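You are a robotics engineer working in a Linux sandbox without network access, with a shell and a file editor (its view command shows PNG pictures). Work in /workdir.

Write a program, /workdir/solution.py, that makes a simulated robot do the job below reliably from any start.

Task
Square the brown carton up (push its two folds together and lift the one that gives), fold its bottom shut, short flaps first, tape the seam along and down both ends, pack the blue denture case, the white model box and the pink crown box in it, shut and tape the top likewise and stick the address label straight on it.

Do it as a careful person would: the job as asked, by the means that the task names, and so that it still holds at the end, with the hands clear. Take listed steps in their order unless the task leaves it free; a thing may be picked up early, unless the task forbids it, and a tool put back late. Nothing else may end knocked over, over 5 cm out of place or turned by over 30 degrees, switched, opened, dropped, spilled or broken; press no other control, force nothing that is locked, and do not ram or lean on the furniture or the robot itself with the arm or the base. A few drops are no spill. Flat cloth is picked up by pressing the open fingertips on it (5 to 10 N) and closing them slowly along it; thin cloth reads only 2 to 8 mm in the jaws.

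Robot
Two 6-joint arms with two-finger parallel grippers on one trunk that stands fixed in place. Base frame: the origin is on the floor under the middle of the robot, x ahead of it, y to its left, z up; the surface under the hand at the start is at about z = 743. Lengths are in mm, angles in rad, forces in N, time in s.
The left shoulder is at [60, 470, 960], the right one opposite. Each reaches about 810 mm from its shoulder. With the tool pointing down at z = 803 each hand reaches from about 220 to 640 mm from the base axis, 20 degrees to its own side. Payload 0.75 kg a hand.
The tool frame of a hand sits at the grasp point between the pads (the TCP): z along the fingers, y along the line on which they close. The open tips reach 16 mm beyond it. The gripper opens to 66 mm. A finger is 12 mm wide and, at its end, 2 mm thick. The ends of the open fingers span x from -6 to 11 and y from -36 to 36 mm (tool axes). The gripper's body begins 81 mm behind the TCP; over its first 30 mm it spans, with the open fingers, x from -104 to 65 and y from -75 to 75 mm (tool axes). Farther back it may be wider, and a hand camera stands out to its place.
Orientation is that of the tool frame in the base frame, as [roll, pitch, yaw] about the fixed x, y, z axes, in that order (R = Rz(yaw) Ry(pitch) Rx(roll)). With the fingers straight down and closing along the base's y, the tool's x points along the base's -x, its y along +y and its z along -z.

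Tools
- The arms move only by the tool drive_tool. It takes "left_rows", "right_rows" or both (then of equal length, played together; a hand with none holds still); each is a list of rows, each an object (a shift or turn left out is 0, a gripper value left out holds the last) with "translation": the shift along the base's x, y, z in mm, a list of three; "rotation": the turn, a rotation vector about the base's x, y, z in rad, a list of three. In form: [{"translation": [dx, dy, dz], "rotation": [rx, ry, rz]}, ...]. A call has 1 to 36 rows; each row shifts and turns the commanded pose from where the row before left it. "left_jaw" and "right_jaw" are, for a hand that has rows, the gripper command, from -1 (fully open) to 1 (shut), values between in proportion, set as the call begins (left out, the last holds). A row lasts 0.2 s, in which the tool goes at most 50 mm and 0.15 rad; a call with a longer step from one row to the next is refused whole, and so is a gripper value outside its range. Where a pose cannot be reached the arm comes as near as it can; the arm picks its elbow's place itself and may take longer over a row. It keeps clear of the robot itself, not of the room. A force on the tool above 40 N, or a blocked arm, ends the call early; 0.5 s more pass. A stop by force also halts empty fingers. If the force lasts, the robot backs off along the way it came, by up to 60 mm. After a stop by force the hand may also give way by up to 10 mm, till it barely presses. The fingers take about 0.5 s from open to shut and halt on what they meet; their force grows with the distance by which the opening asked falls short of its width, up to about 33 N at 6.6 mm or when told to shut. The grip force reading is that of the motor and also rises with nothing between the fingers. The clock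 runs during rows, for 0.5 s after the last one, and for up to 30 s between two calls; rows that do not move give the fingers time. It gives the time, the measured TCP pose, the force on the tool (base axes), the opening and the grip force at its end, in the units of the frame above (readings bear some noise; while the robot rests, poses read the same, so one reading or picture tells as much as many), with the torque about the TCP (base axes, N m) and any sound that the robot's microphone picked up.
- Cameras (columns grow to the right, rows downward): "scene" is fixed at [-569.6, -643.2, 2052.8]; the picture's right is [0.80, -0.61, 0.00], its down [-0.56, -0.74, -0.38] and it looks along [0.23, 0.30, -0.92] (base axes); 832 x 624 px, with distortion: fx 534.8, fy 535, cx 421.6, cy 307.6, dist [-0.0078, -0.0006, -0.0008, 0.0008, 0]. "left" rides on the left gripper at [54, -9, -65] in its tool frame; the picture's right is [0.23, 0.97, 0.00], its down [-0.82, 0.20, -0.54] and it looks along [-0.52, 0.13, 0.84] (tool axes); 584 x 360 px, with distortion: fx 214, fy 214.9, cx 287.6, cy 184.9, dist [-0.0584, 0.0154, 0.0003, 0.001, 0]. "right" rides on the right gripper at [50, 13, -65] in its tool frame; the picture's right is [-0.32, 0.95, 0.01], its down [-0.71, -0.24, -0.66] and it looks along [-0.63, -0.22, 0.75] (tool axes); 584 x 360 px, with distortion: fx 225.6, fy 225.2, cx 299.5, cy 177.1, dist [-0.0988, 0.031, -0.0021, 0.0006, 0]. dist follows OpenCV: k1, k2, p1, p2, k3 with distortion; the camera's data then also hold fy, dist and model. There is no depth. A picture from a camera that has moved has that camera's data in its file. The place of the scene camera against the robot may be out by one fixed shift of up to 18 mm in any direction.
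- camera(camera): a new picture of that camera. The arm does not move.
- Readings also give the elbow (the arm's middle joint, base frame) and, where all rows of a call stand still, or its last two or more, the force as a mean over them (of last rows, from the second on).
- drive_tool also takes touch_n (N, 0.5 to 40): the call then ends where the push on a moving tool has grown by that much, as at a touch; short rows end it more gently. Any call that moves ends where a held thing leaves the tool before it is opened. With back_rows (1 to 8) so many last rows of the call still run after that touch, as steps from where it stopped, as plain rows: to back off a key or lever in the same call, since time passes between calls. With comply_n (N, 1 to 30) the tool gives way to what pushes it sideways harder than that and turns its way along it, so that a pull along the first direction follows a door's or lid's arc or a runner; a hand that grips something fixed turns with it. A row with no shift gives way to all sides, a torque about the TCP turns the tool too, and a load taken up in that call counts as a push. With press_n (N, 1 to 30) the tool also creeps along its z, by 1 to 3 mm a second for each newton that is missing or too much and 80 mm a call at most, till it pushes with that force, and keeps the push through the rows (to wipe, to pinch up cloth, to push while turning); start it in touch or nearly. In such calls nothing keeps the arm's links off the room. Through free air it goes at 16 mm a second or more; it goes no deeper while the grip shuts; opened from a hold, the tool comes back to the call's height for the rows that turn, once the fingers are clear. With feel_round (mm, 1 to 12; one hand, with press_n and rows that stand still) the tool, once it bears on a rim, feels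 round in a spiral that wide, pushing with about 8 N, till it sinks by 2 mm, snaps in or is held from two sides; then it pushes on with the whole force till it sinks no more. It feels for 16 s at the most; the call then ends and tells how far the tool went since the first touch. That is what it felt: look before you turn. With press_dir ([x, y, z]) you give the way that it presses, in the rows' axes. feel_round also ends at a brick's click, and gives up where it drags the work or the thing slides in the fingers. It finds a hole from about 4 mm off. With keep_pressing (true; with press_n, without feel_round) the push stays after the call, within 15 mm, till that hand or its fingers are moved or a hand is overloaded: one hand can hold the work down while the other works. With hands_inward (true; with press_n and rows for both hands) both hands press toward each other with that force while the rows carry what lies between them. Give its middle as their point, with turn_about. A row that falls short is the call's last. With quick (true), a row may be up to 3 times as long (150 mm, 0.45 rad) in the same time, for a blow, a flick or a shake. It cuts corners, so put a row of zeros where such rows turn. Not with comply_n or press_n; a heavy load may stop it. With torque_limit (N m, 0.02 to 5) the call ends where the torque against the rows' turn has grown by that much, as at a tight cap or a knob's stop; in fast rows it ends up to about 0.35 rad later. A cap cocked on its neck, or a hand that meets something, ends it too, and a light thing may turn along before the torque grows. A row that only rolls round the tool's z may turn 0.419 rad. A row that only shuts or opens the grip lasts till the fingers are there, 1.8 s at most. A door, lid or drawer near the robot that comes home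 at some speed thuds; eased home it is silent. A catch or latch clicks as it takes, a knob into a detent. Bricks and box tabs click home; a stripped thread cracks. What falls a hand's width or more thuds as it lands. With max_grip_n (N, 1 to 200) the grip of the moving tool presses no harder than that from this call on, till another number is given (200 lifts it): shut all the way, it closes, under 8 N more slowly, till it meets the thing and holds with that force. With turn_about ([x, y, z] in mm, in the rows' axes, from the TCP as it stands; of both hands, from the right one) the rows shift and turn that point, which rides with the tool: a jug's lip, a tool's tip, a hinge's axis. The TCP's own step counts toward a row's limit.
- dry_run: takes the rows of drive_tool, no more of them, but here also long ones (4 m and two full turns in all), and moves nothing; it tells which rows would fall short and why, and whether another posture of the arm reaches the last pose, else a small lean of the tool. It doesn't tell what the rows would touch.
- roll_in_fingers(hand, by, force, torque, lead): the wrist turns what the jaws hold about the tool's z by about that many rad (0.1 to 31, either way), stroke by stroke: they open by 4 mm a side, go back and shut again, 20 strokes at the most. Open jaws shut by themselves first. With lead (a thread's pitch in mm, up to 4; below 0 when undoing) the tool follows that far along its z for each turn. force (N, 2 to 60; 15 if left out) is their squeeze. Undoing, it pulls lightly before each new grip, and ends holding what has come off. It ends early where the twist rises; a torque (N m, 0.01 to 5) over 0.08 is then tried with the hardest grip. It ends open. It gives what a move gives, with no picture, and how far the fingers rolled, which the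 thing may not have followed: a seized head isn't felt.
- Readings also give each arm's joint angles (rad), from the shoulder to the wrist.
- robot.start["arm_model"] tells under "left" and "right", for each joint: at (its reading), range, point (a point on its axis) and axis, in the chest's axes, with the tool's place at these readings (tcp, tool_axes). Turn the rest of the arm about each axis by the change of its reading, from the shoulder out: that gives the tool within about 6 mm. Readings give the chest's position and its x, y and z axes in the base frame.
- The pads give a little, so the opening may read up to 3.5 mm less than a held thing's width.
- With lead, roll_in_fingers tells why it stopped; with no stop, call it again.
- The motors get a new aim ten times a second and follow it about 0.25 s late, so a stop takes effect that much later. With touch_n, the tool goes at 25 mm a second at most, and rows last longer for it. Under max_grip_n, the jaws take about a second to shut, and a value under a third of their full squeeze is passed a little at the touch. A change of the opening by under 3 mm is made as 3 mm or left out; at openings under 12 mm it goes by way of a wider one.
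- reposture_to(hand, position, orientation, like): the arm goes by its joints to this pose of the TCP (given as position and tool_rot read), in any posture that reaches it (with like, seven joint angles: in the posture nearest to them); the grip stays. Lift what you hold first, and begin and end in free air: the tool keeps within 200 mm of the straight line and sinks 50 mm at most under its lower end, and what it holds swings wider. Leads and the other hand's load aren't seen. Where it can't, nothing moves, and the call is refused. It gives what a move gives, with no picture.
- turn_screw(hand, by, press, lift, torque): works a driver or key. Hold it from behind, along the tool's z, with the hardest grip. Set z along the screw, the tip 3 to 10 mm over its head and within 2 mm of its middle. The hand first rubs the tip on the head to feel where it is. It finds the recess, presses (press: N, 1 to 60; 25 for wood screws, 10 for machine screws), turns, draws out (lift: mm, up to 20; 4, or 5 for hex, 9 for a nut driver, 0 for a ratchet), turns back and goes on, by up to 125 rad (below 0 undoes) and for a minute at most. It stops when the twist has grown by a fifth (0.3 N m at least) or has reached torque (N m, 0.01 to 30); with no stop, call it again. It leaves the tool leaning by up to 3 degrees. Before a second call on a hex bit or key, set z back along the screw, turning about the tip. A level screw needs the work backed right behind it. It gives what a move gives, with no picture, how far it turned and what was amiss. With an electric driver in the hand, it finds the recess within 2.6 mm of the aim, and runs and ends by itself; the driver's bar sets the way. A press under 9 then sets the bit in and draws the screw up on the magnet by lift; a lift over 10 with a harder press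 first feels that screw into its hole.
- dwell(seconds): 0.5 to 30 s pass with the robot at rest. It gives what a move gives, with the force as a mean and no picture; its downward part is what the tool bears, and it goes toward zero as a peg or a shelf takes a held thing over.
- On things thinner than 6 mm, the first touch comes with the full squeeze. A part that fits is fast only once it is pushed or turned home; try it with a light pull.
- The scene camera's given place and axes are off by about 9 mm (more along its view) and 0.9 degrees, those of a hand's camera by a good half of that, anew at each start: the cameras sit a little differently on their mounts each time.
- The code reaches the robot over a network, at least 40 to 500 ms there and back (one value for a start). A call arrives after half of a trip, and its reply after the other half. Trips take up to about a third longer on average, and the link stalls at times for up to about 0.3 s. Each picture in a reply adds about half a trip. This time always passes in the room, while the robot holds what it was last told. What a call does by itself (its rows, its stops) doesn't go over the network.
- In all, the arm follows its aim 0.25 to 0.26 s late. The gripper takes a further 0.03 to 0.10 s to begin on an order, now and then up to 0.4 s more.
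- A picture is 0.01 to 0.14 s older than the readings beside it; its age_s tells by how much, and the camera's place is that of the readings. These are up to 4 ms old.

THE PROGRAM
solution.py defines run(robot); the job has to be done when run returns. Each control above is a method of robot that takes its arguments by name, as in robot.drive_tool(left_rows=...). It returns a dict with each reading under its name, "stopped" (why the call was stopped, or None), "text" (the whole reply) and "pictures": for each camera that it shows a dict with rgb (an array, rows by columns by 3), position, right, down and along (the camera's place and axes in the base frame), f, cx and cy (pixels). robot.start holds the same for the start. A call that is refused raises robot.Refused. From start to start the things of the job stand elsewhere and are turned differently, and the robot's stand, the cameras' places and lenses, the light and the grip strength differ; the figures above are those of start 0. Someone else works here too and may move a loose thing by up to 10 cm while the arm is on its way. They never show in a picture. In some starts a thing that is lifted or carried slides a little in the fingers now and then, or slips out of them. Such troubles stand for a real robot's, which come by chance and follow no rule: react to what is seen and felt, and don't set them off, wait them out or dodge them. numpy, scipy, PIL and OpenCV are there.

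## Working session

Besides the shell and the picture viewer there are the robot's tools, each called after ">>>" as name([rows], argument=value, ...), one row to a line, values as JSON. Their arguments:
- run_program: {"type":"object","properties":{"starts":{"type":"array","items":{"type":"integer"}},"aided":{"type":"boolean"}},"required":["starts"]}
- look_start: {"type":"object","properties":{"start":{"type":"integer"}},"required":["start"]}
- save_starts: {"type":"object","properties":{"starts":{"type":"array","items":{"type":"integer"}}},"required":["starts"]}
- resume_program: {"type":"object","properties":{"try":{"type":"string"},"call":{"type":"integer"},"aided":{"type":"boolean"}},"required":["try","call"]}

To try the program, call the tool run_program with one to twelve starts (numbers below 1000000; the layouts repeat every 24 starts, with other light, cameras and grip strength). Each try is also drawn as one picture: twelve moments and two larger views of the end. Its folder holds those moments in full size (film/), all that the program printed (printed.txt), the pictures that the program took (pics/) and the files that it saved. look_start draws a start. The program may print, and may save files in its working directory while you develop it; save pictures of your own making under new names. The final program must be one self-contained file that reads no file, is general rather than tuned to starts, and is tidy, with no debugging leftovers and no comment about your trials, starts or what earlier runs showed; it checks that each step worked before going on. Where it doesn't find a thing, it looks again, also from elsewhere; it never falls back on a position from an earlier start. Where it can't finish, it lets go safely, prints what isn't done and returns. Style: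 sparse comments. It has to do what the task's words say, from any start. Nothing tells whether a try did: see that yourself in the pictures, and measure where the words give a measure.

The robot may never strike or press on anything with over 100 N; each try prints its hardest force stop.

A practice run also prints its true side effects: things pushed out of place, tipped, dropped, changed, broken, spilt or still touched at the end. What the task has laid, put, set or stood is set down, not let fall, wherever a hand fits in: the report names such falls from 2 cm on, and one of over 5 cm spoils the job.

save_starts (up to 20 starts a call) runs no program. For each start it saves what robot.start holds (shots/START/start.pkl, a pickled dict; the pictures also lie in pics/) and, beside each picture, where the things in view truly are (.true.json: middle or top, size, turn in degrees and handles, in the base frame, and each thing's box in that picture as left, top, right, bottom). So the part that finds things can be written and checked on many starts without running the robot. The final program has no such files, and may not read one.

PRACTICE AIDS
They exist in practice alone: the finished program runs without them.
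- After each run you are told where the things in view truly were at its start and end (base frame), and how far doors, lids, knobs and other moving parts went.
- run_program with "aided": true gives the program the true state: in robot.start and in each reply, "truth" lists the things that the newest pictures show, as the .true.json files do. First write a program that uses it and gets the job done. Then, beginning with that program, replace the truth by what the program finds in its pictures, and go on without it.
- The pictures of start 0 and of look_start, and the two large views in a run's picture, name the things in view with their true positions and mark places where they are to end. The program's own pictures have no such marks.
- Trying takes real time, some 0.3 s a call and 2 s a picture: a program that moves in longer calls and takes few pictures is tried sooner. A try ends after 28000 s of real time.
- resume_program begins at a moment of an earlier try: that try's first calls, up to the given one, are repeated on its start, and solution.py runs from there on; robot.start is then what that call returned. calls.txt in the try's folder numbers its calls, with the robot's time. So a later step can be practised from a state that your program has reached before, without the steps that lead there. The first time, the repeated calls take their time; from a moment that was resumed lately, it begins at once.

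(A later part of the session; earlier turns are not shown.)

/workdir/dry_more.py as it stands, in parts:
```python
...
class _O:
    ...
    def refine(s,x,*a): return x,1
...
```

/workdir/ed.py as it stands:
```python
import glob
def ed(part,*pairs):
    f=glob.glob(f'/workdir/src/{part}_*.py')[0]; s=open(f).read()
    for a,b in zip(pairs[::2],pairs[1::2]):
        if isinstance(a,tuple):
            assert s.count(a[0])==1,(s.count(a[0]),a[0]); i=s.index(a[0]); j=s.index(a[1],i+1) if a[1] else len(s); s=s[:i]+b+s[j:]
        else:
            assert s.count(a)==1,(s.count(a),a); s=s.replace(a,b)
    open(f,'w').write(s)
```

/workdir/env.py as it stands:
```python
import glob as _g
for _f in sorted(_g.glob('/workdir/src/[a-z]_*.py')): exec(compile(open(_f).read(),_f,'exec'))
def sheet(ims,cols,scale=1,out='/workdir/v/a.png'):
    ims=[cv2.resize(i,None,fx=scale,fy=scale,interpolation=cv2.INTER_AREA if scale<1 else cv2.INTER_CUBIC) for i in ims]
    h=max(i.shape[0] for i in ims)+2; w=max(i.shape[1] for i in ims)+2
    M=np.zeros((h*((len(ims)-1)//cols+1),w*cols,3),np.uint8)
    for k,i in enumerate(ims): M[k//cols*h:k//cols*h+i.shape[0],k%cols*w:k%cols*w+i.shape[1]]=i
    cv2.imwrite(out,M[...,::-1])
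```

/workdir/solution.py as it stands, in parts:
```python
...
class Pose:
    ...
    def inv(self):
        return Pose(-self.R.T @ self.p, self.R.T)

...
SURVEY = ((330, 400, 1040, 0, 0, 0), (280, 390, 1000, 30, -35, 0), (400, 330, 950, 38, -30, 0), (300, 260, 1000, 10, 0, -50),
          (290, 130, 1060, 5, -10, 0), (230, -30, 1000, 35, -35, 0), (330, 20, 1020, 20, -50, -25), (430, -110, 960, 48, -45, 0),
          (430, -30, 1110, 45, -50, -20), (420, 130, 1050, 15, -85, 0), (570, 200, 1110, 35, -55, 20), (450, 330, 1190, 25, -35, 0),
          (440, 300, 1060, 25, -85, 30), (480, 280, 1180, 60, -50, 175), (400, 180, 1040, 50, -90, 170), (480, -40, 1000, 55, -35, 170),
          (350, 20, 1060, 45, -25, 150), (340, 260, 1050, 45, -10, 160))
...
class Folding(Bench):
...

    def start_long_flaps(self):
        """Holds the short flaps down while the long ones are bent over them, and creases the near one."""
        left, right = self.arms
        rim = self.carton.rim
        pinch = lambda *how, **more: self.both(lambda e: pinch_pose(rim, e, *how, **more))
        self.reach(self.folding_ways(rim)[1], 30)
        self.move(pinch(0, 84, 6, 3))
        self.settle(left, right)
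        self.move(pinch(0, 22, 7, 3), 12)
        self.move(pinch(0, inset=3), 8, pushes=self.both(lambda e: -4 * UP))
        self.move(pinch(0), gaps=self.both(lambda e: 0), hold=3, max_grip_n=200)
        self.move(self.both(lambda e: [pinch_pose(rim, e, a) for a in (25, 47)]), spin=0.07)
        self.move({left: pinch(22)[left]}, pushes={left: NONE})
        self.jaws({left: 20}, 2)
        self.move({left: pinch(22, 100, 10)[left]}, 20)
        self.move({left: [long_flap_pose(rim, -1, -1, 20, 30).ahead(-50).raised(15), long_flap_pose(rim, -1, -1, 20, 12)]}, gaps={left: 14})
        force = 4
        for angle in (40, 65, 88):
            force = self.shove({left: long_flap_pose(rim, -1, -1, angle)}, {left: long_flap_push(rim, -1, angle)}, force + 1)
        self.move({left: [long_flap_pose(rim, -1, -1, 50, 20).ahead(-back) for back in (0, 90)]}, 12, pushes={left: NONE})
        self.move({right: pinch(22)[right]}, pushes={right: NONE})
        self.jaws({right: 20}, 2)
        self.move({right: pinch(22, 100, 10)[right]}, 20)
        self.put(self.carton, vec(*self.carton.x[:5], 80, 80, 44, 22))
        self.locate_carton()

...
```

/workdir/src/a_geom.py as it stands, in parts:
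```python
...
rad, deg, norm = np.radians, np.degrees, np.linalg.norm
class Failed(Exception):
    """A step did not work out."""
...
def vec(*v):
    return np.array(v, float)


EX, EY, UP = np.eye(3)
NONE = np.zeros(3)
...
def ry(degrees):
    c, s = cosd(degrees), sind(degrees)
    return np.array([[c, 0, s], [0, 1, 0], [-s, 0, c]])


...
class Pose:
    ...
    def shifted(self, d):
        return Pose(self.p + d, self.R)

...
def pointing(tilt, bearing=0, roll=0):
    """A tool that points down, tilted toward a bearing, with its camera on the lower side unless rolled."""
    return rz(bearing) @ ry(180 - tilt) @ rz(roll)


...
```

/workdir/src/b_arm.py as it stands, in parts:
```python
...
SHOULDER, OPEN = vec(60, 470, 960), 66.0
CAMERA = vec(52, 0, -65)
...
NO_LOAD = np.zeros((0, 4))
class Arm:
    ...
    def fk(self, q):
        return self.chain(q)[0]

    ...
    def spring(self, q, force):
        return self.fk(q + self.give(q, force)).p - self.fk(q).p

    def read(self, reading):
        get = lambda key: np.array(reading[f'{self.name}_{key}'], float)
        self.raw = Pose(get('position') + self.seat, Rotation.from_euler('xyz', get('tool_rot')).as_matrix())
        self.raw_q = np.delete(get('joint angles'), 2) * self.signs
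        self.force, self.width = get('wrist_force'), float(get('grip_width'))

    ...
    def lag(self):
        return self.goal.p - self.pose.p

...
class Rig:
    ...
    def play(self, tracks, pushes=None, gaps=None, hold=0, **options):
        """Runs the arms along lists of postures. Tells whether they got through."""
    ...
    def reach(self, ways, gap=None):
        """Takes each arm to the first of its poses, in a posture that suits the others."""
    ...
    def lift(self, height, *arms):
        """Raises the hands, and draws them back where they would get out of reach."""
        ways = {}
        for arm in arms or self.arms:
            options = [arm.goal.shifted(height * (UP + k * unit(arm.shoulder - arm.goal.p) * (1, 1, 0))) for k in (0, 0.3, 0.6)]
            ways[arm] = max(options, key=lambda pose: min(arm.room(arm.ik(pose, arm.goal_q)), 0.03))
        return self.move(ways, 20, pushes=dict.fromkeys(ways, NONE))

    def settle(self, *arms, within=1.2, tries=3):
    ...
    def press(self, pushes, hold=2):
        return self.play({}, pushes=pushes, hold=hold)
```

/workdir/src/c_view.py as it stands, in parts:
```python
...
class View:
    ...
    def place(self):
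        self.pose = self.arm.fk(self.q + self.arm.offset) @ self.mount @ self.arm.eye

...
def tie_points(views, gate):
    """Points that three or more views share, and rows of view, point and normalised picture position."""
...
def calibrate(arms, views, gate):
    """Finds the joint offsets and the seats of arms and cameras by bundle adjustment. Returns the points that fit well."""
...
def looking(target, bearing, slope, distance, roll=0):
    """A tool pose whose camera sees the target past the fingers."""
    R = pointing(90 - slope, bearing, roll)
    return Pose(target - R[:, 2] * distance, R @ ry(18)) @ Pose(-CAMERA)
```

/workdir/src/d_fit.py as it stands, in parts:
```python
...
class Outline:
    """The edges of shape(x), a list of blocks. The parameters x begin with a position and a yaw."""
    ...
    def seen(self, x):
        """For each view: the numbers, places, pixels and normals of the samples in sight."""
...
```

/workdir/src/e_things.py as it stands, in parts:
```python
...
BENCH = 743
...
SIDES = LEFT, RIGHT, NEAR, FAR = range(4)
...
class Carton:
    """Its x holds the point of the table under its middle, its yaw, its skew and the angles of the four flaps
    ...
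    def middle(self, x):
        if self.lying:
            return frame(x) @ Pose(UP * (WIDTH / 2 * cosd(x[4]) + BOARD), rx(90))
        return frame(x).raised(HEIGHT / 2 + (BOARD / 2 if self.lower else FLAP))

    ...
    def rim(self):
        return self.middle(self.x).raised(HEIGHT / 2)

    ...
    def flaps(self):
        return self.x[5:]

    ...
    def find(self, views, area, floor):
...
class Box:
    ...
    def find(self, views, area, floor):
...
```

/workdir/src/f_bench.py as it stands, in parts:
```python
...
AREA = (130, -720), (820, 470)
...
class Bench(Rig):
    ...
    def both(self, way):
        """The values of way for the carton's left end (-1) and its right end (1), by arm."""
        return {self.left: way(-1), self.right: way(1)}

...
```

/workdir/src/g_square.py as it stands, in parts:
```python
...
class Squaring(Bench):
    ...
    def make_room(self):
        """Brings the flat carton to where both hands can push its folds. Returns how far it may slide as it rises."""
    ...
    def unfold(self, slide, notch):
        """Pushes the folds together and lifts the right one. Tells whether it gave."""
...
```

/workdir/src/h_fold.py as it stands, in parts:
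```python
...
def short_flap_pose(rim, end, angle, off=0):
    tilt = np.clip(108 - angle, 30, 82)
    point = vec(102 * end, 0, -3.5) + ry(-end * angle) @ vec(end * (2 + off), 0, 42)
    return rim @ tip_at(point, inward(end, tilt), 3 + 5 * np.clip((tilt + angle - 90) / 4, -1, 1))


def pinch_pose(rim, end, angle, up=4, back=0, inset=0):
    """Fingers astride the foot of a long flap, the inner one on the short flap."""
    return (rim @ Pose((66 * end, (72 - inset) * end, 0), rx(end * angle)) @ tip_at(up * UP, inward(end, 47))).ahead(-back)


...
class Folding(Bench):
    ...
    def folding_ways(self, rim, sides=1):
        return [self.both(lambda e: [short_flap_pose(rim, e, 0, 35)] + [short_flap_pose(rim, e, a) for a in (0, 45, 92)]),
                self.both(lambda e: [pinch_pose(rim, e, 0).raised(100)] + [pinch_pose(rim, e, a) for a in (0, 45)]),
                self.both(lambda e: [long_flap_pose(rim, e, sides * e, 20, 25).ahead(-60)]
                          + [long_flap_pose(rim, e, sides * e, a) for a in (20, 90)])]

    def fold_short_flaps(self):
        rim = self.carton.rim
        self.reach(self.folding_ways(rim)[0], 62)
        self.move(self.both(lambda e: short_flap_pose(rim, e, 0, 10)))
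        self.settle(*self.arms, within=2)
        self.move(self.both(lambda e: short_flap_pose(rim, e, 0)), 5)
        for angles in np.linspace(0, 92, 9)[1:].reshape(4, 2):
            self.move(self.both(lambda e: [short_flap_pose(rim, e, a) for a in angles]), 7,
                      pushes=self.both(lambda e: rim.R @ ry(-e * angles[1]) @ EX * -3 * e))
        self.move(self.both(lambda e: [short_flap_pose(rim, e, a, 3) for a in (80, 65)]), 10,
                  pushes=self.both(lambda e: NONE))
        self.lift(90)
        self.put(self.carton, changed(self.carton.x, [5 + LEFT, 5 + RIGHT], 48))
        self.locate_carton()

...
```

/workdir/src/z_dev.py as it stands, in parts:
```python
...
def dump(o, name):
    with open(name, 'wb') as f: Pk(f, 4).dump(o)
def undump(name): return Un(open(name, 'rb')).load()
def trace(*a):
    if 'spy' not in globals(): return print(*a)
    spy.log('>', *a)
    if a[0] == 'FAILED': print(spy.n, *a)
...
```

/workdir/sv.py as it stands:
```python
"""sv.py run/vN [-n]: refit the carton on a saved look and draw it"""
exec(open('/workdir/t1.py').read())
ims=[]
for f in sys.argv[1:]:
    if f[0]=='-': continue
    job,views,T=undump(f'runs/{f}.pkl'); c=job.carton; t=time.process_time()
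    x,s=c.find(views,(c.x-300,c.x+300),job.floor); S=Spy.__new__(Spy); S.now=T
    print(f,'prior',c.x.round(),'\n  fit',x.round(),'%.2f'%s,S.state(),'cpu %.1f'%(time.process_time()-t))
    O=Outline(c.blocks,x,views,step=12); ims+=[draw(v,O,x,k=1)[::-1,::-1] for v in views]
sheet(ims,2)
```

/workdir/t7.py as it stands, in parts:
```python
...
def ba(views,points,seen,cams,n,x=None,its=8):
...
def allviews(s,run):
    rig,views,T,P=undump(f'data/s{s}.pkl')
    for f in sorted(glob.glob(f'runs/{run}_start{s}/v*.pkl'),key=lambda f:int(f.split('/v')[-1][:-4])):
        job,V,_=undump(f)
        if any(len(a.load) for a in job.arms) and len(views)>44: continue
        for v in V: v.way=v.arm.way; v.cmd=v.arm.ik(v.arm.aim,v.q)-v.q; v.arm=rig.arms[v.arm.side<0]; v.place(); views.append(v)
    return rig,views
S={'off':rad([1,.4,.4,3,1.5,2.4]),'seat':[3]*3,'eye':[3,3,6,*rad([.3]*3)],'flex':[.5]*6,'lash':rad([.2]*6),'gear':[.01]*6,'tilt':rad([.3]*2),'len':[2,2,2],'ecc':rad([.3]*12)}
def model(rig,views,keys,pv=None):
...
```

```bash
cd /workdir && export OMP_NUM_THREADS=1 && python3 - <<'E'
from ed import ed
ed('b',"(155, 600, 833)","(180, 600, 838)")
E
cat > t5.py <<'E'
exec(open('t1.py').read())
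np.set_printoptions(precision=2)
rig,views,T=undump('runs/073_start6/views.pkl')
for gate in (.2,.012):
    t=time.process_time(); P=calibrate(rig.arms,views,gate); seen,miss,sd,_=calibrate.last; t=time.process_time()-t
    print(gate,len(P),'res %.2f'%np.median(norm(miss,axis=1)),np.bincount(seen[:,0].astype(int),norm(miss,axis=1)<1,20).astype(int),'%.1fs'%t)
    for a in rig.arms: print('  ',deg(a.offset),a.seat,a.eye.p)
print(deg(sd[:6]),sd[6:12])
cam=seen[:,0]; print(' '.join('%.1f'%np.median(norm(miss[cam==i],axis=1)) for i in range(len(views))))
c=Carton(); c.x,sc=c.find(views,AREA,BENCH); print(c.x,sc)
V=[]
for f in(71,76,81):
    for v in undump(f'runs/072_start6/v{f}.pkl')[1]: v.arm=rig.arms[v.arm.side<0]; v.place(); V.append(v)
for name,vs in(('survey',views),('look',V)):
    for side in(1,-1):
        w=[v for v in vs if v.arm.side==side]
        x,sh=Outline(c.blocks,c.x,w,step=8).refine(c.x,(9,9,9,3),(5,4,3,2,1.5,1,1,.8)); print(name,side,x[:4],'%.2f'%sh)
E
python3 t5.py
```

```text
0.2 586 res 0.35 [ 50  32  88  83 101   3  99 132 130 142 137 105  49 168  62 132  31 110 123 107  27  44  48  10  67 119 125 120 143  94  43 107  36  75  27  72  80  78] 13.2s
   [ 2.59 -0.09  0.04 -7.84 -1.26 -0.28] [1.28 1.47 5.8 ] [ 3.91 -1.62  5.94]
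   [-0.13 -0.53  0.04 -0.86 -0.77  2.54] [-1.29 -1.34 -5.76] [ 0.47 -2.11 10.2 ]
0.012 412 res 0.36 [ 29  31  75  68  72   9  69  80  85 102 100  80  46 131  39  89  18  79  90  87  30  33  32  23  41  80  82  75 108  59  42  75  27  69  30  47  52  64] 3.4s
   [ 2.56 -0.08  0.01 -7.83 -1.25 -0.29] [1.34 1.69 5.32] [ 4.17 -1.63  5.81]
   [-0.11 -0.5   0.04 -0.86 -0.77  2.53] [-1.34 -1.69 -5.32] [ 0.5  -2.3  10.35]
[0.2  0.04 0.03 0.01 0.01 0.3 ] [2.51 1.94 1.9  0.29 0.19 0.16]
1.2 0.4 0.2 0.5 0.5 0.2 0.2 0.4 0.3 0.3 0.3 0.6 0.4 0.4 0.5 0.5 0.3 0.3 0.3 0.5 0.2 0.4 0.4 0.5 0.4 0.3 0.3 0.3 0.2 0.3 0.3 0.3 0.5 0.3 0.3 0.3 0.2 0.4
[ 301.4  -309.06  737.6  -106.4    88.      0.      0.      0.      0.  ] 0.5487804878048781
survey 1 [ 301.38 -308.3   738.92 -106.44] 0.49
survey -1 [ 301.28 -308.85  736.71 -106.47] 0.60
look 1 [ 299.72 -312.81  734.78 -106.41] 0.43
look -1 [ 302.84 -306.    740.9  -106.64] 0.53
```

```bash
cd /workdir && export OMP_NUM_THREADS=1 && cat > t8.py <<'E'
__name__='x'; exec(open('t7.py').read())
np.set_printoptions(precision=2)
rig,views,T=undump('runs/073_start6/views.pkl'); calibrate(rig.arms,views,.2)
for f in(71,76,81):
    for v in undump(f'runs/072_start6/v{f}.pkl')[1]: v.arm=rig.arms[v.arm.side<0]; v.place(); views.append(v)
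pts,seen=tie_points(views,.03); print(len(pts),len(seen))
base=['off','seat','eye']; cams,n,split=model(rig,views,base); x0,c0,miss,pts=ba(views,pts,seen,cams,n,its=12); print(c0)
dump((rig,views,pts,seen,x0),f'/tmp/ba6.pkl')
for e in('flex','lash','gear','tilt','len','ecc'):
    cams,n,split=model(rig,views,base+[e]); x,c,_,_=ba(views,pts,seen,cams,n,np.hstack([x0.reshape(2,-1),np.zeros((2,len(S[e])))]).ravel())
    print('  ',e,'%.0f'%(c-c0),*[deg(p[e]) if e in('lash','tilt','ecc') else p[e]*(100 if e=='gear' else 1) for p in split(x)][:2*(e!='ecc')],split(x)[0]['seat'])
for a in rig.arms:
    M=np.array([v.mount.p for v in views if v.arm is a]); print(M.std(0),abs(M-M.mean(0)).max(0))
E
python3 t8.py
```

```text
996 4959
4953.917816134132
   flex -161 [ 0.    0.07 -1.   -0.66  0.14  0.72] [ 0.    0.06 -0.02 -0.17 -0.67 -0.17] [1.42 0.51 4.19]
   lash -68 [ 0.   -0.02  0.03 -0.01 -0.06  0.05] [ 0.   -0.26  0.08 -0.01 -0.11 -0.09] [1.32 1.09 6.2 ]
   gear -217 [-0.45 -0.4  -0.24 -0.05 -0.41 -0.01] [ 0.32  0.64  0.39  0.05  0.16 -0.01] [0.87 1.72 9.11]
   tilt -76 [-0.36 -0.2 ] [-0.08  0.2 ] [1.26 2.04 2.68]
   len -48 [-0.83  0.1   0.67] [1.8  0.83 1.13] [1.42 1.88 7.41]
   ecc -363 [1.13 2.19 7.92]
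[0.28 1.12 1.54] [0.49 2.96 4.03]
[1.35 0.66 1.11] [4.   2.46 2.96]
```

```bash
cd /workdir && export OMP_NUM_THREADS=1 && python3 - <<'E'
from ed import ed
ed('c',"Pose(picture['position'], R)","Pose(picture['position'] + arm.seat, R)")
E
sed -i 's/v.arm=rig.arms\[v.arm.side<0\]; v.place()/v.arm=rig.arms[v.arm.side<0]; v.mount=views[v.arm.side<0].mount; v.place()/' t5.py t7.py t8.py; python3 t5.py | tail -4 > /tmp/o1 & python3 t8.py; wait; cat /tmp/o1
```

```text
984 4921
4589.980480239064
   flex -167 [ 0.    0.05 -1.02 -0.64  0.7   0.9 ] [ 0.    0.04 -0.25 -0.43 -0.21 -0.38] [1.44 1.05 3.03]
   lash -53 [ 0.   -0.03  0.01 -0.03 -0.01  0.08] [ 0.    0.23  0.02 -0.03 -0.05 -0.07] [1.36 1.49 4.69]
   gear -84 [-0.14  0.07  0.1  -0.04 -0.12  0.03] [ 0.12  0.29  0.23  0.05  0.07 -0.04] [1.22 1.99 5.35]
   tilt -215 [-0.43 -0.09] [0.12 0.09] [1.32 2.77 1.87]
   len -7 [-0.95 -0.24  0.62] [ 0.01 -0.55  1.14] [1.37 0.88 4.84]
   ecc -185 [1.25 2.04 5.53]
[0.29 0.28 0.35] [0.54 0.6  0.71]
[0.21 0.26 0.29] [0.41 0.62 0.56]
survey 1 [ 301.38 -308.3   738.92 -106.44] 0.49
survey -1 [ 301.28 -308.85  736.71 -106.47] 0.60
look 1 [ 302.06 -309.85  738.19 -106.43] 0.41
look -1 [ 300.96 -308.43  736.65 -106.6 ] 0.56
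```

```bash
cd /workdir && export OMP_NUM_THREADS=1 && cat > t8.py <<'E'
__name__='x'; exec(open('t7.py').read())
np.set_printoptions(precision=2)
for s in eval(sys.argv[1]):
    base=['off','seat','eye']
    if s==6: rig,views,pts,seen,x0=undump(f'/tmp/ba6.pkl')
    else: rig,views=allviews(s,'072'); pts,seen=tie_points(views,.03); x0=None
    cams,n,split=model(rig,views,base); x0,c0,miss,pts=ba(views,pts,seen,cams,n,x0,16); print(s,round(c0))
    for e in(['flex'],['tilt'],['flex','tilt']):
        cams,n,split=model(rig,views,base+e); x,c,_,_=ba(views,pts,seen,cams,n,np.hstack([x0.reshape(2,-1),np.zeros((2,n//2-15))]).ravel())
        print('  ',e,'%.0f'%(c-c0),*[deg(p[k]) if k=='tilt' else p[k][1:] for k in e for p in split(x)],split(x)[0]['seat'])
E
python3 t8.py '(4,6)' > /tmp/o1 2>&1 & python3 t8.py '(8,11)' > /tmp/o2 2>&1; wait; cat /tmp/o1 /tmp/o2
```

```text
4 5169
   ['flex'] -23 [-0.04  0.29  0.31 -0.01  0.27] [-0.13  0.05  0.17  0.33 -0.07] [0.79 1.45 0.62]
   ['tilt'] 2 [ 0.04 -0.03] [0.   0.02] [ 0.83  0.77 -0.21]
   ['flex', 'tilt'] -29 [-0.03  0.32  0.46  0.14  0.34] [-0.13  0.09  0.29  0.4  -0.01] [-0.1  -0.03] [0.06 0.01] [0.8  1.86 0.4 ]
6 4573
   ['flex'] -156 [ 0.05 -1.01 -0.64  0.69  0.9 ] [ 0.04 -0.25 -0.43 -0.22 -0.38] [1.44 1.06 3.05]
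   ['tilt'] -205 [-0.42 -0.09] [0.12 0.09] [1.32 2.77 1.88]
   ['flex', 'tilt'] -269 [ 0.03 -0.68 -0.12  0.77  1.3 ] [ 0.03  0.01  0.09 -0.21 -0.05] [-0.39 -0.05] [0.14 0.04] [1.37 2.33 1.55]
8 7804
   ['flex'] -54 [ 0.09 -0.23 -0.44 -0.75  0.03] [ 0.06 -0.12  0.1   0.26 -0.14] [-0.45  0.62 -1.65]
   ['tilt'] -29 [-0.05 -0.15] [0.09 0.15] [-0.59  1.76 -0.2 ]
   ['flex', 'tilt'] -79 [ 0.1  -0.25 -0.32 -0.57  0.18] [ 0.08 -0.21 -0.06  0.43 -0.17] [ 0.06 -0.17] [0.11 0.18] [-0.51  0.73 -1.07]
11 5664
   ['flex'] -33 [-0.   -0.4  -0.43 -0.03 -0.08] [ 0.07 -0.12 -0.24 -0.72 -0.18] [ 0.72  0.81 -0.82]
   ['tilt'] -30 [-0.1  -0.13] [0.24 0.12] [ 0.7   1.54 -0.85]
   ['flex', 'tilt'] -43 [-0.02 -0.28 -0.19 -0.13 -0.03] [ 0.06 -0.06 -0.19 -0.66 -0.14] [-0.07 -0.15] [0.18 0.15] [ 0.69  1.12 -0.61]
```

```bash
cd /workdir && python3 - <<'E'
from ed import ed
ed('f',"views[-20:]","views[-2 * len(SURVEY):]")
ed('c',"    calibrate.last = seen, miss, np.sqrt(np.diag(np.linalg.inv(H))) * np.tile(spread, 2), points\n","")
E
grep -E '^#(18[2-9]|19[0-9]|20[0-1]) ' runs/072_start4/log.txt | cut -c1-170 | sed 's/start_long_flaps//'; echo; grep -E '^#(18[2-9]|19[0-9]|20[0-1]) ' runs/072_start8/log.txt | cut -c1-170| sed 's/start_long_flaps//' | head -7; grep -n "def start_long_flaps" runs/072_start4/solution.py
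```

```text
#182 :1383 L tip -66,-67,8 lag -0,-2,-4 push 0,0,-4 F -2,1,10 w30 R tip 67,69,10 lag -1,-0,-6 push 0,0,-4 F 1,-1,8 w30
#183 :1384 L tip -65,-70,6 lag -1,-2,-2 push 0,0,-4 F 5,3,4 w2 R tip 68,72,9 lag -2,0,-4 push 0,0,-4 F 2,-9,4 w2
#184 :1385 L tip -76,-38,14 lag 11,-30,-12 push 0,0,-4 F -17,-2,18 w24 R tip 87,77,17 lag -20,-8,-14 push 0,0,-4 F 8,6,15 w29
#185 :1386 L tip -78,-39,8 lag 12,-31,-4 push 0,0,0 F -4,8,2 w7
#186 :1387 L tip -77,-44,9 lag 11,-26,-5 push 0,0,0 F -7,3,1 w20
#187 :1388 L tip -91,-18,57 lag 17,-14,42 push 0,0,0 F -10,-2,-21 w21
#188    stopped in row 5 (left hand): the held thing left the tool; the commanded pose is now the measured one
#188 :1389 L tip -44,-80,93 lag 28,4,-36 push 0,0,0 F -7,-2,-1 w14
#189 shove:1365 L tip -14,-52,59 lag -1,2,-17 push -0,4,-3 F -10,-10,2 w15
#190 shove:1371 L tip -14,-51,57 lag -1,1,-14 push -0,5,-4 F -9,-11,1 w15
#191 shove:1371 L tip -15,-48,57 lag -1,-2,-14 push -0,7,-5 F -3,-9,5 w15
#192 shove:1371 L tip -15,-46,55 lag -0,-4,-12 push -0,7,-6 F 4,-7,7 w16
#193 shove:1365 L tip -13,-46,53 lag -2,6,-28 push 0,5,-10 F -7,-8,20 w15
#194 shove:1371 L tip -13,-45,53 lag -2,6,-28 push 0,4,-9 F -15,-11,15 w15
#195 shove:1371 L tip -13,-46,53 lag -2,6,-28 push 0,4,-9 F -10,-10,14 w15
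#196 shove:1371 L tip -13,-46,53 lag -2,6,-28 push 0,4,-9 F -10,-9,14 w15
#197    stopped in row 3 (left hand): the held thing left the tool; the commanded pose is now the measured one
#197 shove:1365 L tip -6,-52,54 lag -9,22,-47 push 0,0,-11 F -0,-0,-0 w14
#198 :1393 L tip -71,-61,138 lag -1,-6,-17 push 0,0,0 F 10,3,2 w14
#199 :1394 R tip 77,82,35 lag -11,-11,-31 push 0,0,0 F 1,-7,2 w2
#200 :1395 R tip 78,82,34 lag -12,-11,-30 push 0,0,0 F 1,-8,1 w20
#201 :1396 R tip 85,41,125 lag -12,-8,-25 push 0,0,0 F -1,6,-2 w20

#182 :1382 L tip -71,-68,29 lag 1,-1,-2 push 0,0,0 F 0,-0,4 w30 R tip 70,68,32 lag 1,1,-6 push 0,0,0 F 1,2,4 w30
#183 :1383 L tip -67,-68,7 lag 1,-1,-3 push 0,0,-4 F 0,0,8 w30 R tip 64,69,8 lag 2,0,-4 push 0,0,-4 F 0,2,6 w30
#184 :1384 L tip -67,-70,5 lag 1,-2,-1 push 0,0,-4 F -4,1,7 w3 R tip 63,70,7 lag 3,2,-3 push 0,0,-4 F -0,-10,5 w2
#185 :1385 L tip -66,-64,5 lag -0,-5,-2 push 0,0,-4 F -7,-1,6 w3 R tip 64,67,6 lag 1,2,-3 push 0,0,-4 F 0,6,2 w3
#186 :1386 L tip -65,-66,6 lag -1,-5,-2 push 0,0,0 F 10,3,-4 w3
#187 :1387 L tip -66,-71,7 lag -0,0,-3 push 0,0,0 F 7,2,-0 w20
#188 :1388 L tip -75,-32,99 lag 2,-0,0 push 0,0,0 F -0,-1,-4 w20
1374:    def start_long_flaps(self):
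```

```bash
cd /workdir && grep fold_short runs/072_start4/log.txt | cut -c1-170 | sed 's/fold_short_flaps//' | tail -8;  grep fold_short runs/072_start8/log.txt | cut -c1-170 | sed 's/fold_short_flaps//' | tail -5; grep -E 'unfold' runs/072_start8/log.txt | cut -c1-170 | sed 's/unfold//' | tail -19; ls runs/072_start4 | tr '\n' ' '; cat runs/064_start3/printed.txt | grep 'see carton' | cut -c1-120
```

```text
#161 :1353 L tip -105,-0,35 lag -0,0,-1 push 0,0,0 F -6,-4,2 w62 R tip 108,0,34 lag -3,-0,0 push 0,0,0 F 1,4,-2 w62
#162 :1355 L tip -90,2,38 lag 3,-2,4 push 3,0,-1 F -15,-4,2 w62 R tip 100,3,38 lag -13,-2,3 push -3,-0,-1 F 8,4,-1 w62
#163 :1355 L tip -74,3,29 lag 3,-3,3 push 2,0,-2 F -9,-1,-3 w62 R tip 84,6,32 lag -13,-5,-1 push -2,-0,-2 F 7,0,-2 w62
#164 :1355 L tip -62,5,20 lag 3,-5,-3 push 1,0,-3 F -13,-4,4 w62 R tip 72,6,21 lag -13,-5,-4 push -1,-0,-3 F 6,0,2 w62
#165 :1355 L tip -57,5,8 lag 2,-5,-8 push -0,-0,-3 F -8,-3,8 w62 R tip 66,4,8 lag -11,-4,-8 push 0,0,-3 F 3,1,13 w62
#166 :1357 L tip -63,3,24 lag 1,-3,-2 push 0,0,0 F 9,5,0 w62 R tip 67,1,26 lag -5,-1,-3 push 0,0,0 F 1,6,1 w62
#167 :1359 L tip -63,2,113 lag 1,-2,-0 push 0,0,0 F 0,-0,-4 w62 R tip 66,-0,112 lag -4,0,1 push 0,0,0 F -0,0,-3 w62
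#172 > ==  cpu 26
#163 :1355 L tip -67,-4,28 lag 11,4,-9 push 1,-0,-3 F -11,-0,5 w62 R tip 77,4,27 lag -20,-3,-8 push -1,0,-3 F 6,-1,-1 w62
#164 :1355 L tip -48,-2,12 lag -6,2,-12 push -0,-0,-3 F -0,-1,7 w62 R tip 43,1,13 lag 12,-1,-14 push 0,0,-3 F 2,3,5 w62
#165 :1357 L tip -55,-1,31 lag -7,1,-9 push 0,0,0 F 10,0,-1 w62 R tip 44,1,37 lag 18,-0,-15 push 0,0,0 F 1,1,3 w62
#166 :1359 L tip -54,1,121 lag -8,-1,-8 push 0,0,0 F -0,-1,-5 w62 R tip 43,0,124 lag 19,-0,-11 push 0,0,0 F -1,-1,-4 w62
#173 > ==  cpu 30
#103 :1231 R tip 181,1,7 lag 0,-1,0 push 0,0,0 F -4,4,-6 w30
#104 :1231 R tip 181,0,8 lag 0,-0,-0 push 0,0,0 F -5,5,-4 w30
#105 :1232 L tip -175,2,3 lag 2,-2,-0 push 0,0,0 F -5,-5,2 w30 R tip 175,2,8 lag -2,-2,-0 push 0,0,0 F 4,-4,3 w30
#106 :1233 L tip -173,-1,3 lag -1,1,-0 push 17,0,-2 F -22,0,2 w30 R tip 175,2,8 lag -1,-2,-0 push -15,-0,0 F 20,5,-1 w30
#107 :1238 R tip 174,0,28 lag -1,-0,0 push -15,-0,0 F 18,2,-5 w30
#108 :1239 L tip -171,-3,3 lag -3,3,-0 push 13,0,0 F -9,5,-1 w30 R tip 164,-0,61 lag -2,0,-1 push -13,-0,-2 F 18,-1,-0 w30
#109 :1239 L tip -161,-2,4 lag 1,2,-1 push 9,-0,0 F -16,-6,4 w30 R tip 160,1,87 lag 1,-1,-2 push -9,0,-2 F 9,0,-2 w30
#110 :1239 L tip -135,-1,4 lag 1,1,-1 push 7,0,0 F -12,-5,5 w30 R tip 162,-1,113 lag 2,1,-2 push -7,-0,-2 F 7,-1,-1 w30
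#111 :1239 L tip -99,-0,5 lag -1,0,-1 push 4,-0,0 F -8,-4,3 w30 R tip 165,-1,132 lag 2,1,-2 push -4,0,-2 F 2,-0,-2 w30
#112 :1239 L tip -53,-0,7 lag -0,0,-1 push 3,0,0 F -9,-4,4 w30 R tip 166,1,144 lag 0,-1,-1 push -3,-0,-2 F 3,0,-3 w30
#113 :1248 R tip 157,-0,144 lag 2,0,-1 push -2,-0,-10 F 2,-0,16 w30
#114 :1251 L tip -68,-0,12 lag -0,0,2 push 0,0,0 F 7,5,-6 w30
#115 :1252 L tip -283,2,195 lag -0,-2,-0 push 0,0,0 F 2,6,-2 w30
#116 :1248 R tip 128,-0,142 lag 2,0,-1 push -1,0,-9 F 2,-4,10 w30
#117 :1248 R tip 94,-1,130 lag 1,0,1 push 1,0,-7 F 2,-3,7 w30
#118 :1248 R tip 58,1,99 lag -5,-1,2 push 0,-0,-5 F 8,-4,7 w30
#119 :1248 R tip 87,-0,122 lag -2,0,3 push 0,-0,-3 F -6,6,-2 w30
#120 :1248 R tip 118,-0,136 lag -2,0,2 push 0,-0,-2 F -5,5,-2 w30
#121 :1253 R tip 141,-0,204 lag -1,0,0 push 0,0,0 F 0,-1,-4 w30
127.pkl 153.pkl 172.pkl 208.pkl 225.pkl 62.pkl calls.txt fail.pkl film film.png log.txt pics printed.txt solution.py v127.pkl v153.pkl v172.pkl v208.pkl v225.pkl v229.pkl v245.pkl v248.pkl v254.pkl v257.pkl v263.pkl v266.pkl v272.pkl v275.pkl v281.pkl v284.pkl v290.pkl v293.pkl v297.pkl v300.pkl v320.pkl v323.pkl v329.pkl v332.pkl v338.pkl v341.pkl v347.pkl v350.pkl v354.pkl v357.pkl v361.pkl v364.pkl v70.pkl v75.pkl v87.pkl v92.pkl 70 see carton 408 -101 741 -72 88 0 0 0 0 0.51 C=[384, -32, 743] y-72 t0 lw=2
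82 see carton 353 -125 741 -84 88 0 0 0 0 0.50 lw=2
116 see carton 361 -192 741 -83 -2 0 0 0 0 0.43 C=[358, -162, 743] y-83 t0 lw=79
144 see carton 380 -79 741 -76 2 0 -0 -1 -0 0.78 C=[309, -91, 858] y-76 t90 lw=88
163 see carton 381 -87 741 -74 3 62 53 0 -0 0.78 C=[310, -101, 858] y-73 t90 lb=62 lw=87 rb=49
195 see carton 378 -89 742 -77 -1 85 88 41 24 0.76 C=[307, -103, 858] y-76 t90 fb=41 kb=23 lb=84 lw=90 rb=86
214 see carton 371 -89 741 -78 0 86 88 44 45 0.77 C=[300, -101, 858] y-78 t90 fb=44 kb=43 lb=86 lw=89 rb=86
```

```bash
cd /workdir && export OMP_NUM_THREADS=1 && python3 - <<'E'
exec(open('t1.py').read())
import glob
for f in glob.glob('runs/0*/v[0-9]*.pkl'):
    try: o=undump(f)
    except Exception as e: print(f,e); continue
    for v in o[1]:
        T=v.arm.fk(v.q); v.mount=T.inv()@(T@v.mount).shifted(v.arm.seat); v.place()
    dump(o,f)
E
python3 sv.py 072_start4/v127 064_start3/v116 072_start8/v331
```

```text
072_start4/v127 prior [ 423. -175.  743.  -84.    0.    0.    0.    0.    0.] 
  fit [ 425. -192.  743.  -84.   -8.    0.    0.    0.    0.] 0.49 C=[424, -163, 743] y-84 t0 lw=81 cpu 0.5
064_start3/v116 prior [ 358. -174.  741.  -84.    0.    0.    0.    0.    0.] 
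  fit [ 360. -178.  741.  -83.   10.    0.    0.    0.    0.] 0.58 C=[358, -162, 743] y-83 t0 lw=79 cpu 0.7
072_start8/v331 prior [395. -99. 735. -70.   1.  82.  90.  87.  89.] 
  fit [395. -99. 735. -71.   0.  92.  89.  36.  69.] 0.54 C=[332, -124, 851] y-71 t90 fb=90 kb=90 lb=90 lw=89 rb=90 cpu 1.3
```

View /workdir/v/a.png

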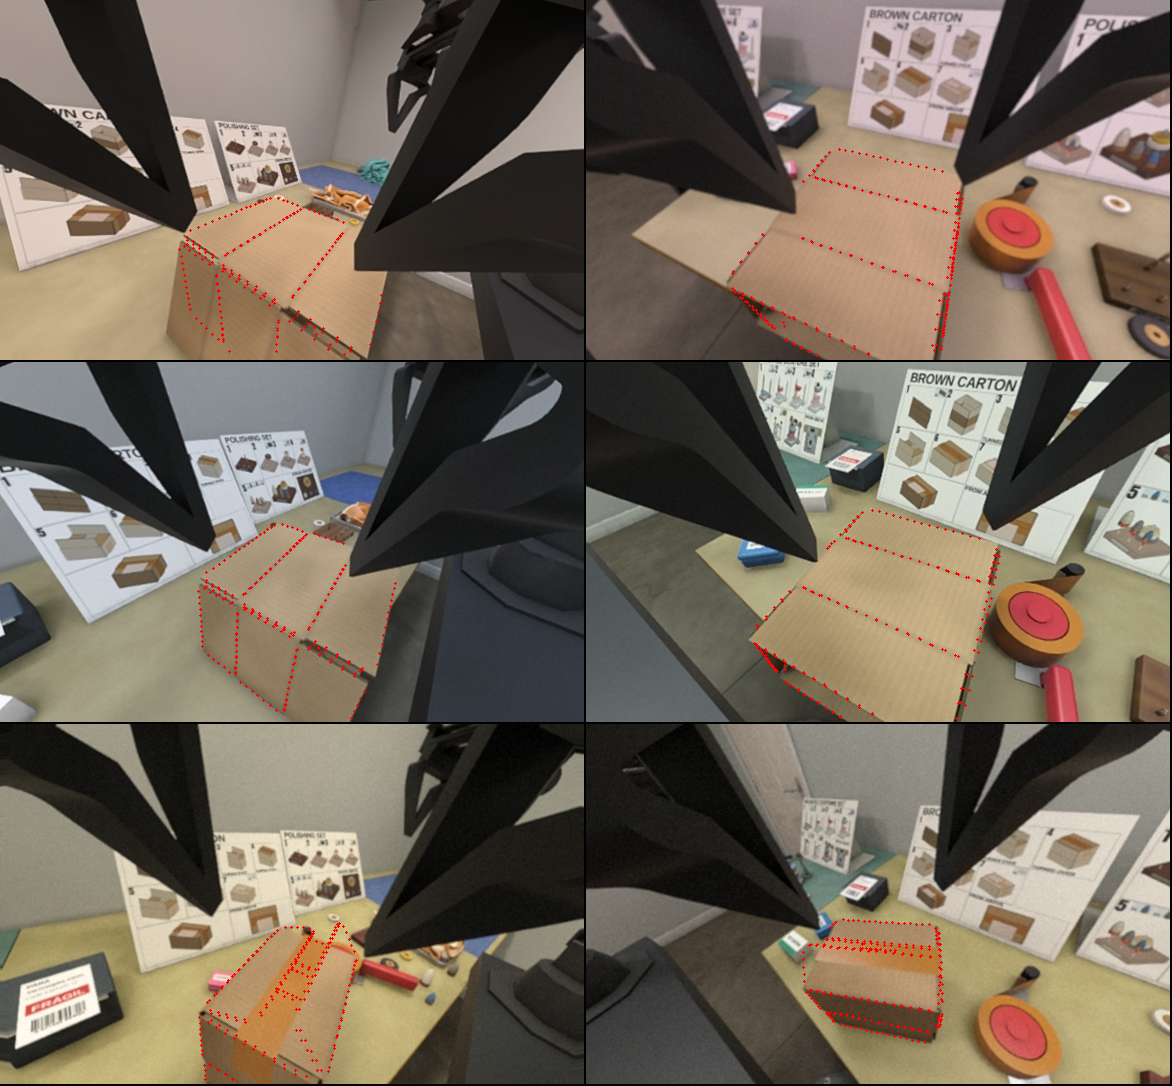

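```bash
cd /workdir && export OMP_NUM_THREADS=1 && cp -r src /tmp/src072 && python3 - <<'E'
from ed import ed
ed('a','''    """A step did not work out."""
''','''    """A step did not work out."""


class Slipped(Failed):
    """A thing has left the fingers."""
''')
ed('b',
'''        ways = {a: [a.goal] + (w if isinstance(w, list) else [w]) for a, w in ways.items()}
        tracks = {a: [] for a in ways}
        for leg in range(1, max(len(w) for w in ways.values())):''',
'''        ways = {a: [a.goal] + (w if isinstance(w, list) else [w]) for a, w in ways.items()}
        tracks = {a: [] for a in ways}
        for leg in range(1, max(map(len, ways.values()), default=0)):''',
"def move(self, ways, step=35, spin=0.11, **options):","def move(self, ways, step=35, spin=0.11, tries=3, **options):",
'''        return self.play(tracks, **options)

    def route''','''        if self.play(tracks, **options):
            return
        if 'left the tool' not in self.stopped or not tries:
            raise Failed(self.stopped)
        if any(len(arm.load) and (len(ways) < 2 or arm.name + ' hand' in self.stopped) for arm in ways):
            raise Slipped(self.stopped)
        self.move({arm: way[-1] for arm, way in ways.items()}, step, spin, tries - 1, **options)

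    def route''',
"        return self.move(ways, 20, pushes=dict.fromkeys(ways, NONE))\n",
'''        self.move(ways, 20, pushes=dict.fromkeys(ways, NONE))

    def back_off(self, *arms):
        """Stops pushing, parts empty fingers and raises the hands from wherever they have got to."""
        for arm in arms or self.arms:
            arm.goal_q, arm.trim = arm.q, np.zeros(6)
        self.play({}, pushes=dict.fromkeys(arms or self.arms, NONE), hold=3,
                  gaps={arm: max(arm.gap, 30) for arm in arms or self.arms if not len(arm.load)})
        with contextlib.suppress(Failed):
            self.lift(110, *arms)
''',
'''        return self.play({}, pushes=pushes, hold=hold)
''','''        return self.play({}, pushes=pushes, hold=hold)

    def bear_down(self, most):
        """Presses harder until the hands are down at their goals."""
        for _ in range(3):
            high = [arm for arm in self.arms if arm.lag[2] < -1 and arm.push[2] > -most]
            if high and not self.stopped:
                self.press({arm: vec(*arm.push[:2], max(arm.push[2] + arm.lag[2] / arm.spring(arm.goal_q, UP)[2], -most))
                            for arm in high}, 1)
''',
"        self.gap, self.load, self.weight = OPEN, NO_LOAD, 0\n        self.read(reading)\n",
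"        self.gap, self.load, self.weight = OPEN, NO_LOAD, 0\n        self.read(reading)\n        self.sight = reading['pictures'][name]['along'] @ self.raw.R\n")
ed('a',"import itertools\n","import contextlib\nimport itertools\n")
ed('c',('def looking(',None),'''def looking(arm, target, bearing, slope, distance):
    """A tool pose whose camera sees the target past the fingers."""
    R = pointing(90 - slope, bearing)
    return Pose(target - R[:, 2] * distance, R @ ry(-deg(np.arcsin(arm.sight[0])) - 18)) @ Pose(-CAMERA)


''')
ed('f',"(looking(target,","(looking(arm, target,",
"        height = 1.3 * (self.carton.middle(self.carton.x).p[2] - self.floor)\n","        height = self.carton.middle(self.carton.x).p[2] - self.floor + 10\n","height, 330, 300)","height, 350, 300)")
ed('e',"        self.x, self.lying, self.lower = None, True, 0\n","        self.x, self.lying, self.lower, self.taped = None, True, 0, False\n",
"for side in () if self.lying else SIDES:","for side in () if fixed else SIDES:","(0 if self.lying else 6,)","(0 if fixed else 6,)",
"        outline, found = Outline(self.blocks, self.x, views, step=12), []\n","        outline, fixed, found = Outline(self.blocks, self.x, views, step=12), self.lying or self.taped, []\n")
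ed('g',"            if self.stopped or slope > 30 and","            if self.stopped or slope > 20 and","(136, 4, 3.5)","(138, 4, 4.5)","(88, 136)","(88, 138)","flat.yaw, 0, 0, 0, 0, 0))","flat.yaw, 8, 0, 0, 0, 0))","(slide - 70, 0, 0)","(slide - 60, 0, 0)",
"            gave = self.unfold(self.make_room(), notch)\n","            gave = self.attempt(lambda: self.unfold(self.make_room(), notch))\n")
ed('g',"slope > 20 and abs(apart - norm(diagonal)) > 9","abs(apart - norm(diagonal)) > 9 + 6 * (slope < 30)")
ed('f',"    def locate_carton(self):",'''    def attempt(self, step, *arms):
        """Gives what the step returns, or takes the hands back if it fails."""
        try:
            return step()
        except Failed as trouble:
            trace('trouble', trouble)
            self.back_off(*arms)

    def locate_carton(self):''')
ed('h',"    tilt = np.clip(108 - angle, 30, 82)\n","    tilt = np.interp(angle, (26, 78, 86, 100), (82, 30, 30, 46))\n","(2 + off), 0, 42)","(2 + off), 0, 40)",
("def tent_pose(","class Folding"),"",
("        for angles in np.linspace(0, 92, 9)","        self.move(self.both(lambda e: [short_flap_pose(rim, e, a, 3)"),
'''        for angles, force in (((12, 24), 3), ((36, 48), 4), ((58, 68), 4.5), ((77, 86), 5), ((93, 100), 5.5)):
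            self.move(self.both(lambda e: [short_flap_pose(rim, e, a) for a in angles]), 7,
                      pushes=self.both(lambda e: rim.R @ ry(-e * angles[1]) @ EX * -force * e))
        self.bear_down(9)
''',"for a in (0, 45, 92)]","for a in (0, 45, 86, 100)]",
"[5 + LEFT, 5 + RIGHT], 48))\n        self.locate_carton()\n","[5 + LEFT, 5 + RIGHT], 48))\n",
'''            self.press({arm: way * force for arm, way in ways.items()}, 1)
        return force
''','''            self.press({arm: way * force for arm, way in ways.items()}, 1)
        if lag > 20 and force == 10:
            raise Failed('a long flap jams')
        return force
''',
("        pinch = lambda *how","        self.move({left: pinch(22)[left]}"),'''        rest = {-1: self.carton.flaps[NEAR], 1: self.carton.flaps[FAR]}
        pinch = lambda angle, *how: self.both(lambda e: pinch_pose(rim, e, max(angle, rest[e]), *how))
        self.reach(self.folding_ways(rim)[1], 30)
        self.move(pinch(0, 84, 6, 3))
        self.settle(left, right)
        self.move(pinch(0, 22, 7, 3), 12)
        self.move(pinch(0, 3, 0, 3), 8, pushes=self.both(lambda e: -4.5 * UP))
        self.bear_down(10)
        self.move(pinch(0), gaps=self.both(lambda e: 0), hold=3, max_grip_n=200)
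        for angle in (24, 36, 47):
            self.move(pinch(angle), spin=0.07)
            if max(left.width, right.width) > 10:
                self.move(pinch(0), spin=0.07)
                raise Failed('a long flap jams')
''',
"80, 80, 44, 22))\n        self.locate_carton()\n","80, 80, 44, 22))\n",
("85, 85, 44, 44))",None),'''85, 85, 44, 44))

    def fold_flaps(self):
        """Creases all four flaps, the short ones first, going by the angles at which they are seen to rest."""
        for _ in range(9):
            short, long = self.carton.flaps[:NEAR], self.carton.flaps[NEAR:]
            if long.min() > 34:
                return
            if long.max() > 28:
                self.attempt(self.crease_long_flaps)
            else:
                self.attempt(self.start_long_flaps if short.min() > 28 or long.max() > 12 else self.fold_short_flaps)
            self.locate_carton()
        raise Failed('the flaps do not fold')

''')
E
cat exp/e32.py exp/e33.py | cut -c1-220; cat dry_more.py
```

```text
def lab(tag):
    t=spy.T['address label']; print(spy.n,tag,(L.pose.p-L.goal.p).round(),L.force.round(),L.width,'address label' in spy.now,{k:v for k,v in t.items() if k!='name'},spy.heard); spy.heard=[]
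def LP(F,x,z,p=35,k=1):
    zz=vec(cosd(p),0,-sind(p)); return F@tip_at((x,0,z),axes(zz,k*vec(sind(p),0,cosd(p))))
def run(robot):
    setup(robot); load('054_start3/g'); S=stand()
    F=Pose((696,163,816),rz(rad(3)))@Pose((-57,0,0))
    lookat(R,vec(560,-40,980),vec(650,160,850))
    rig.move({L:L.goal.shifted(UP*60)})
    rig.swing({L:L.plan([LP(F,-40,80),LP(F,-15,0),LP(F,15,0),LP(F,15,120)])[1][0]},gaps={L:26})
    rig.move({L:LP(F,-15,0)}); rig.settle(L); snap(rig,'left'); rig.move({L:LP(F,14,0)},step=6); rig.settle(L); snap(rig,'left'); lab('at'); save('a')
    rig.jaws({L:0},hold=4); snap(rig,'right'); lab('shut')
    for x,z in ((16,15),(22,40),(35,75),(35,130)):
        rig.move({L:LP(F,x,z)},step=6,hold=1); snap(rig,'right'); lab((x,z))
    snap(rig,'left'); save('b')
def lab(tag):
    t=spy.T['address label']; print(spy.n,tag,(L.pose.p-L.goal.p).round(),L.force.round(),L.width,'address label' in spy.now,{k:v for k,v in t.items() if k!='name'},spy.heard); spy.heard=[]
def LP(F,x,z,p=35,k=1):
    zz=vec(cosd(p),0,-sind(p)); return F@tip_at((x,0,z),axes(zz,k*vec(sind(p),0,cosd(p))))
def run(robot):
    setup(robot); load('059_start3/b'); S=stand(); F=S@Pose((0,20,0))
    A=lambda a:LP(F,57-100*cosd(a),100*sind(a)+2,22)
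    rig.move({L:L.goal.shifted(UP*100)})
    lookat(R,S@vec(110,-90,110),S@vec(0,20,0))
    q0=L.goal_q; q1=L.plan([A(36).shifted(UP*60),A(36),A(3)])[1][0]; done=0
    for k in (1,.9,.8,.7,.5,.3,.8,.9,.95,1):
        if k<=done: continue
        g=L.goal_q
        try: rig.swing({L:q0+k*(q1-q0)}); done=k; ok=1
        except spy.Refused as e: L.goal_q=g; ok=str(e)
        print(k,ok,clearance(L.balls(q0+k*(q1-q0)),[R.balls(R.q)]).round(),deg(L.q).round())
    if done<1:
        qr=R.goal_q; rig.move({R:R.goal.ahead(-120)}); rig.swing({L:q1}); rig.move({R:R.fk(qr)})
    rig.move({L:A(36).shifted(UP*15)}); rig.settle(L); snap(rig,'right'); lab('over'); print(F.p,deg(F.yaw))
    rig.move({L:[A(36),A(25)]},step=8); snap(rig,'right'); lab('25')
    rig.move({L:[A(12),A(3)]},step=8); rig.settle(L); snap(rig,'right'); lab('3'); save('a')
    rig.move({L:L.goal.shifted(UP*5)},gaps={L:12},hold=3); snap(rig,'right'); lab('open')
    rig.move({L:L.goal.shifted(S.R@vec(-35,0,0))},step=6); snap(rig,'right'); lab('back')
    rig.move({L:L.goal.shifted(S.R@vec(-20,0,70))},step=15); snap(rig,'right'); lab('up'); save('b')
    lookat(R,S@vec(0,-110,25),S@vec(0,20,0))
    snap(rig,'left')
HeldGun.find=lambda s,v:(changed(s.x,4,0),1)
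class _O:
    def __init__(s,*a,**k): pass
    def refine(s,x,*a): return x,1
Outline=_O
_p=Rig.play
def _play(s,tracks,pushes=None,gaps=None,**o):
    r=_p(s,tracks,pushes,gaps,**o); s.heard='rip snap'; names=[f.name for f in traceback.extract_stack()]
    if 'take_gun' in names and s.right.gap==0: s.right.width=20
    return r
Rig.play=_play
Taping.bare_spots=lambda s:(s.locate_carton(),[s.look(s.carton.rim @ (-104 * a.side, 0, -10), [a], 290, 2, (40, 48, 32)) for a in s.arms],vec())[2]
```

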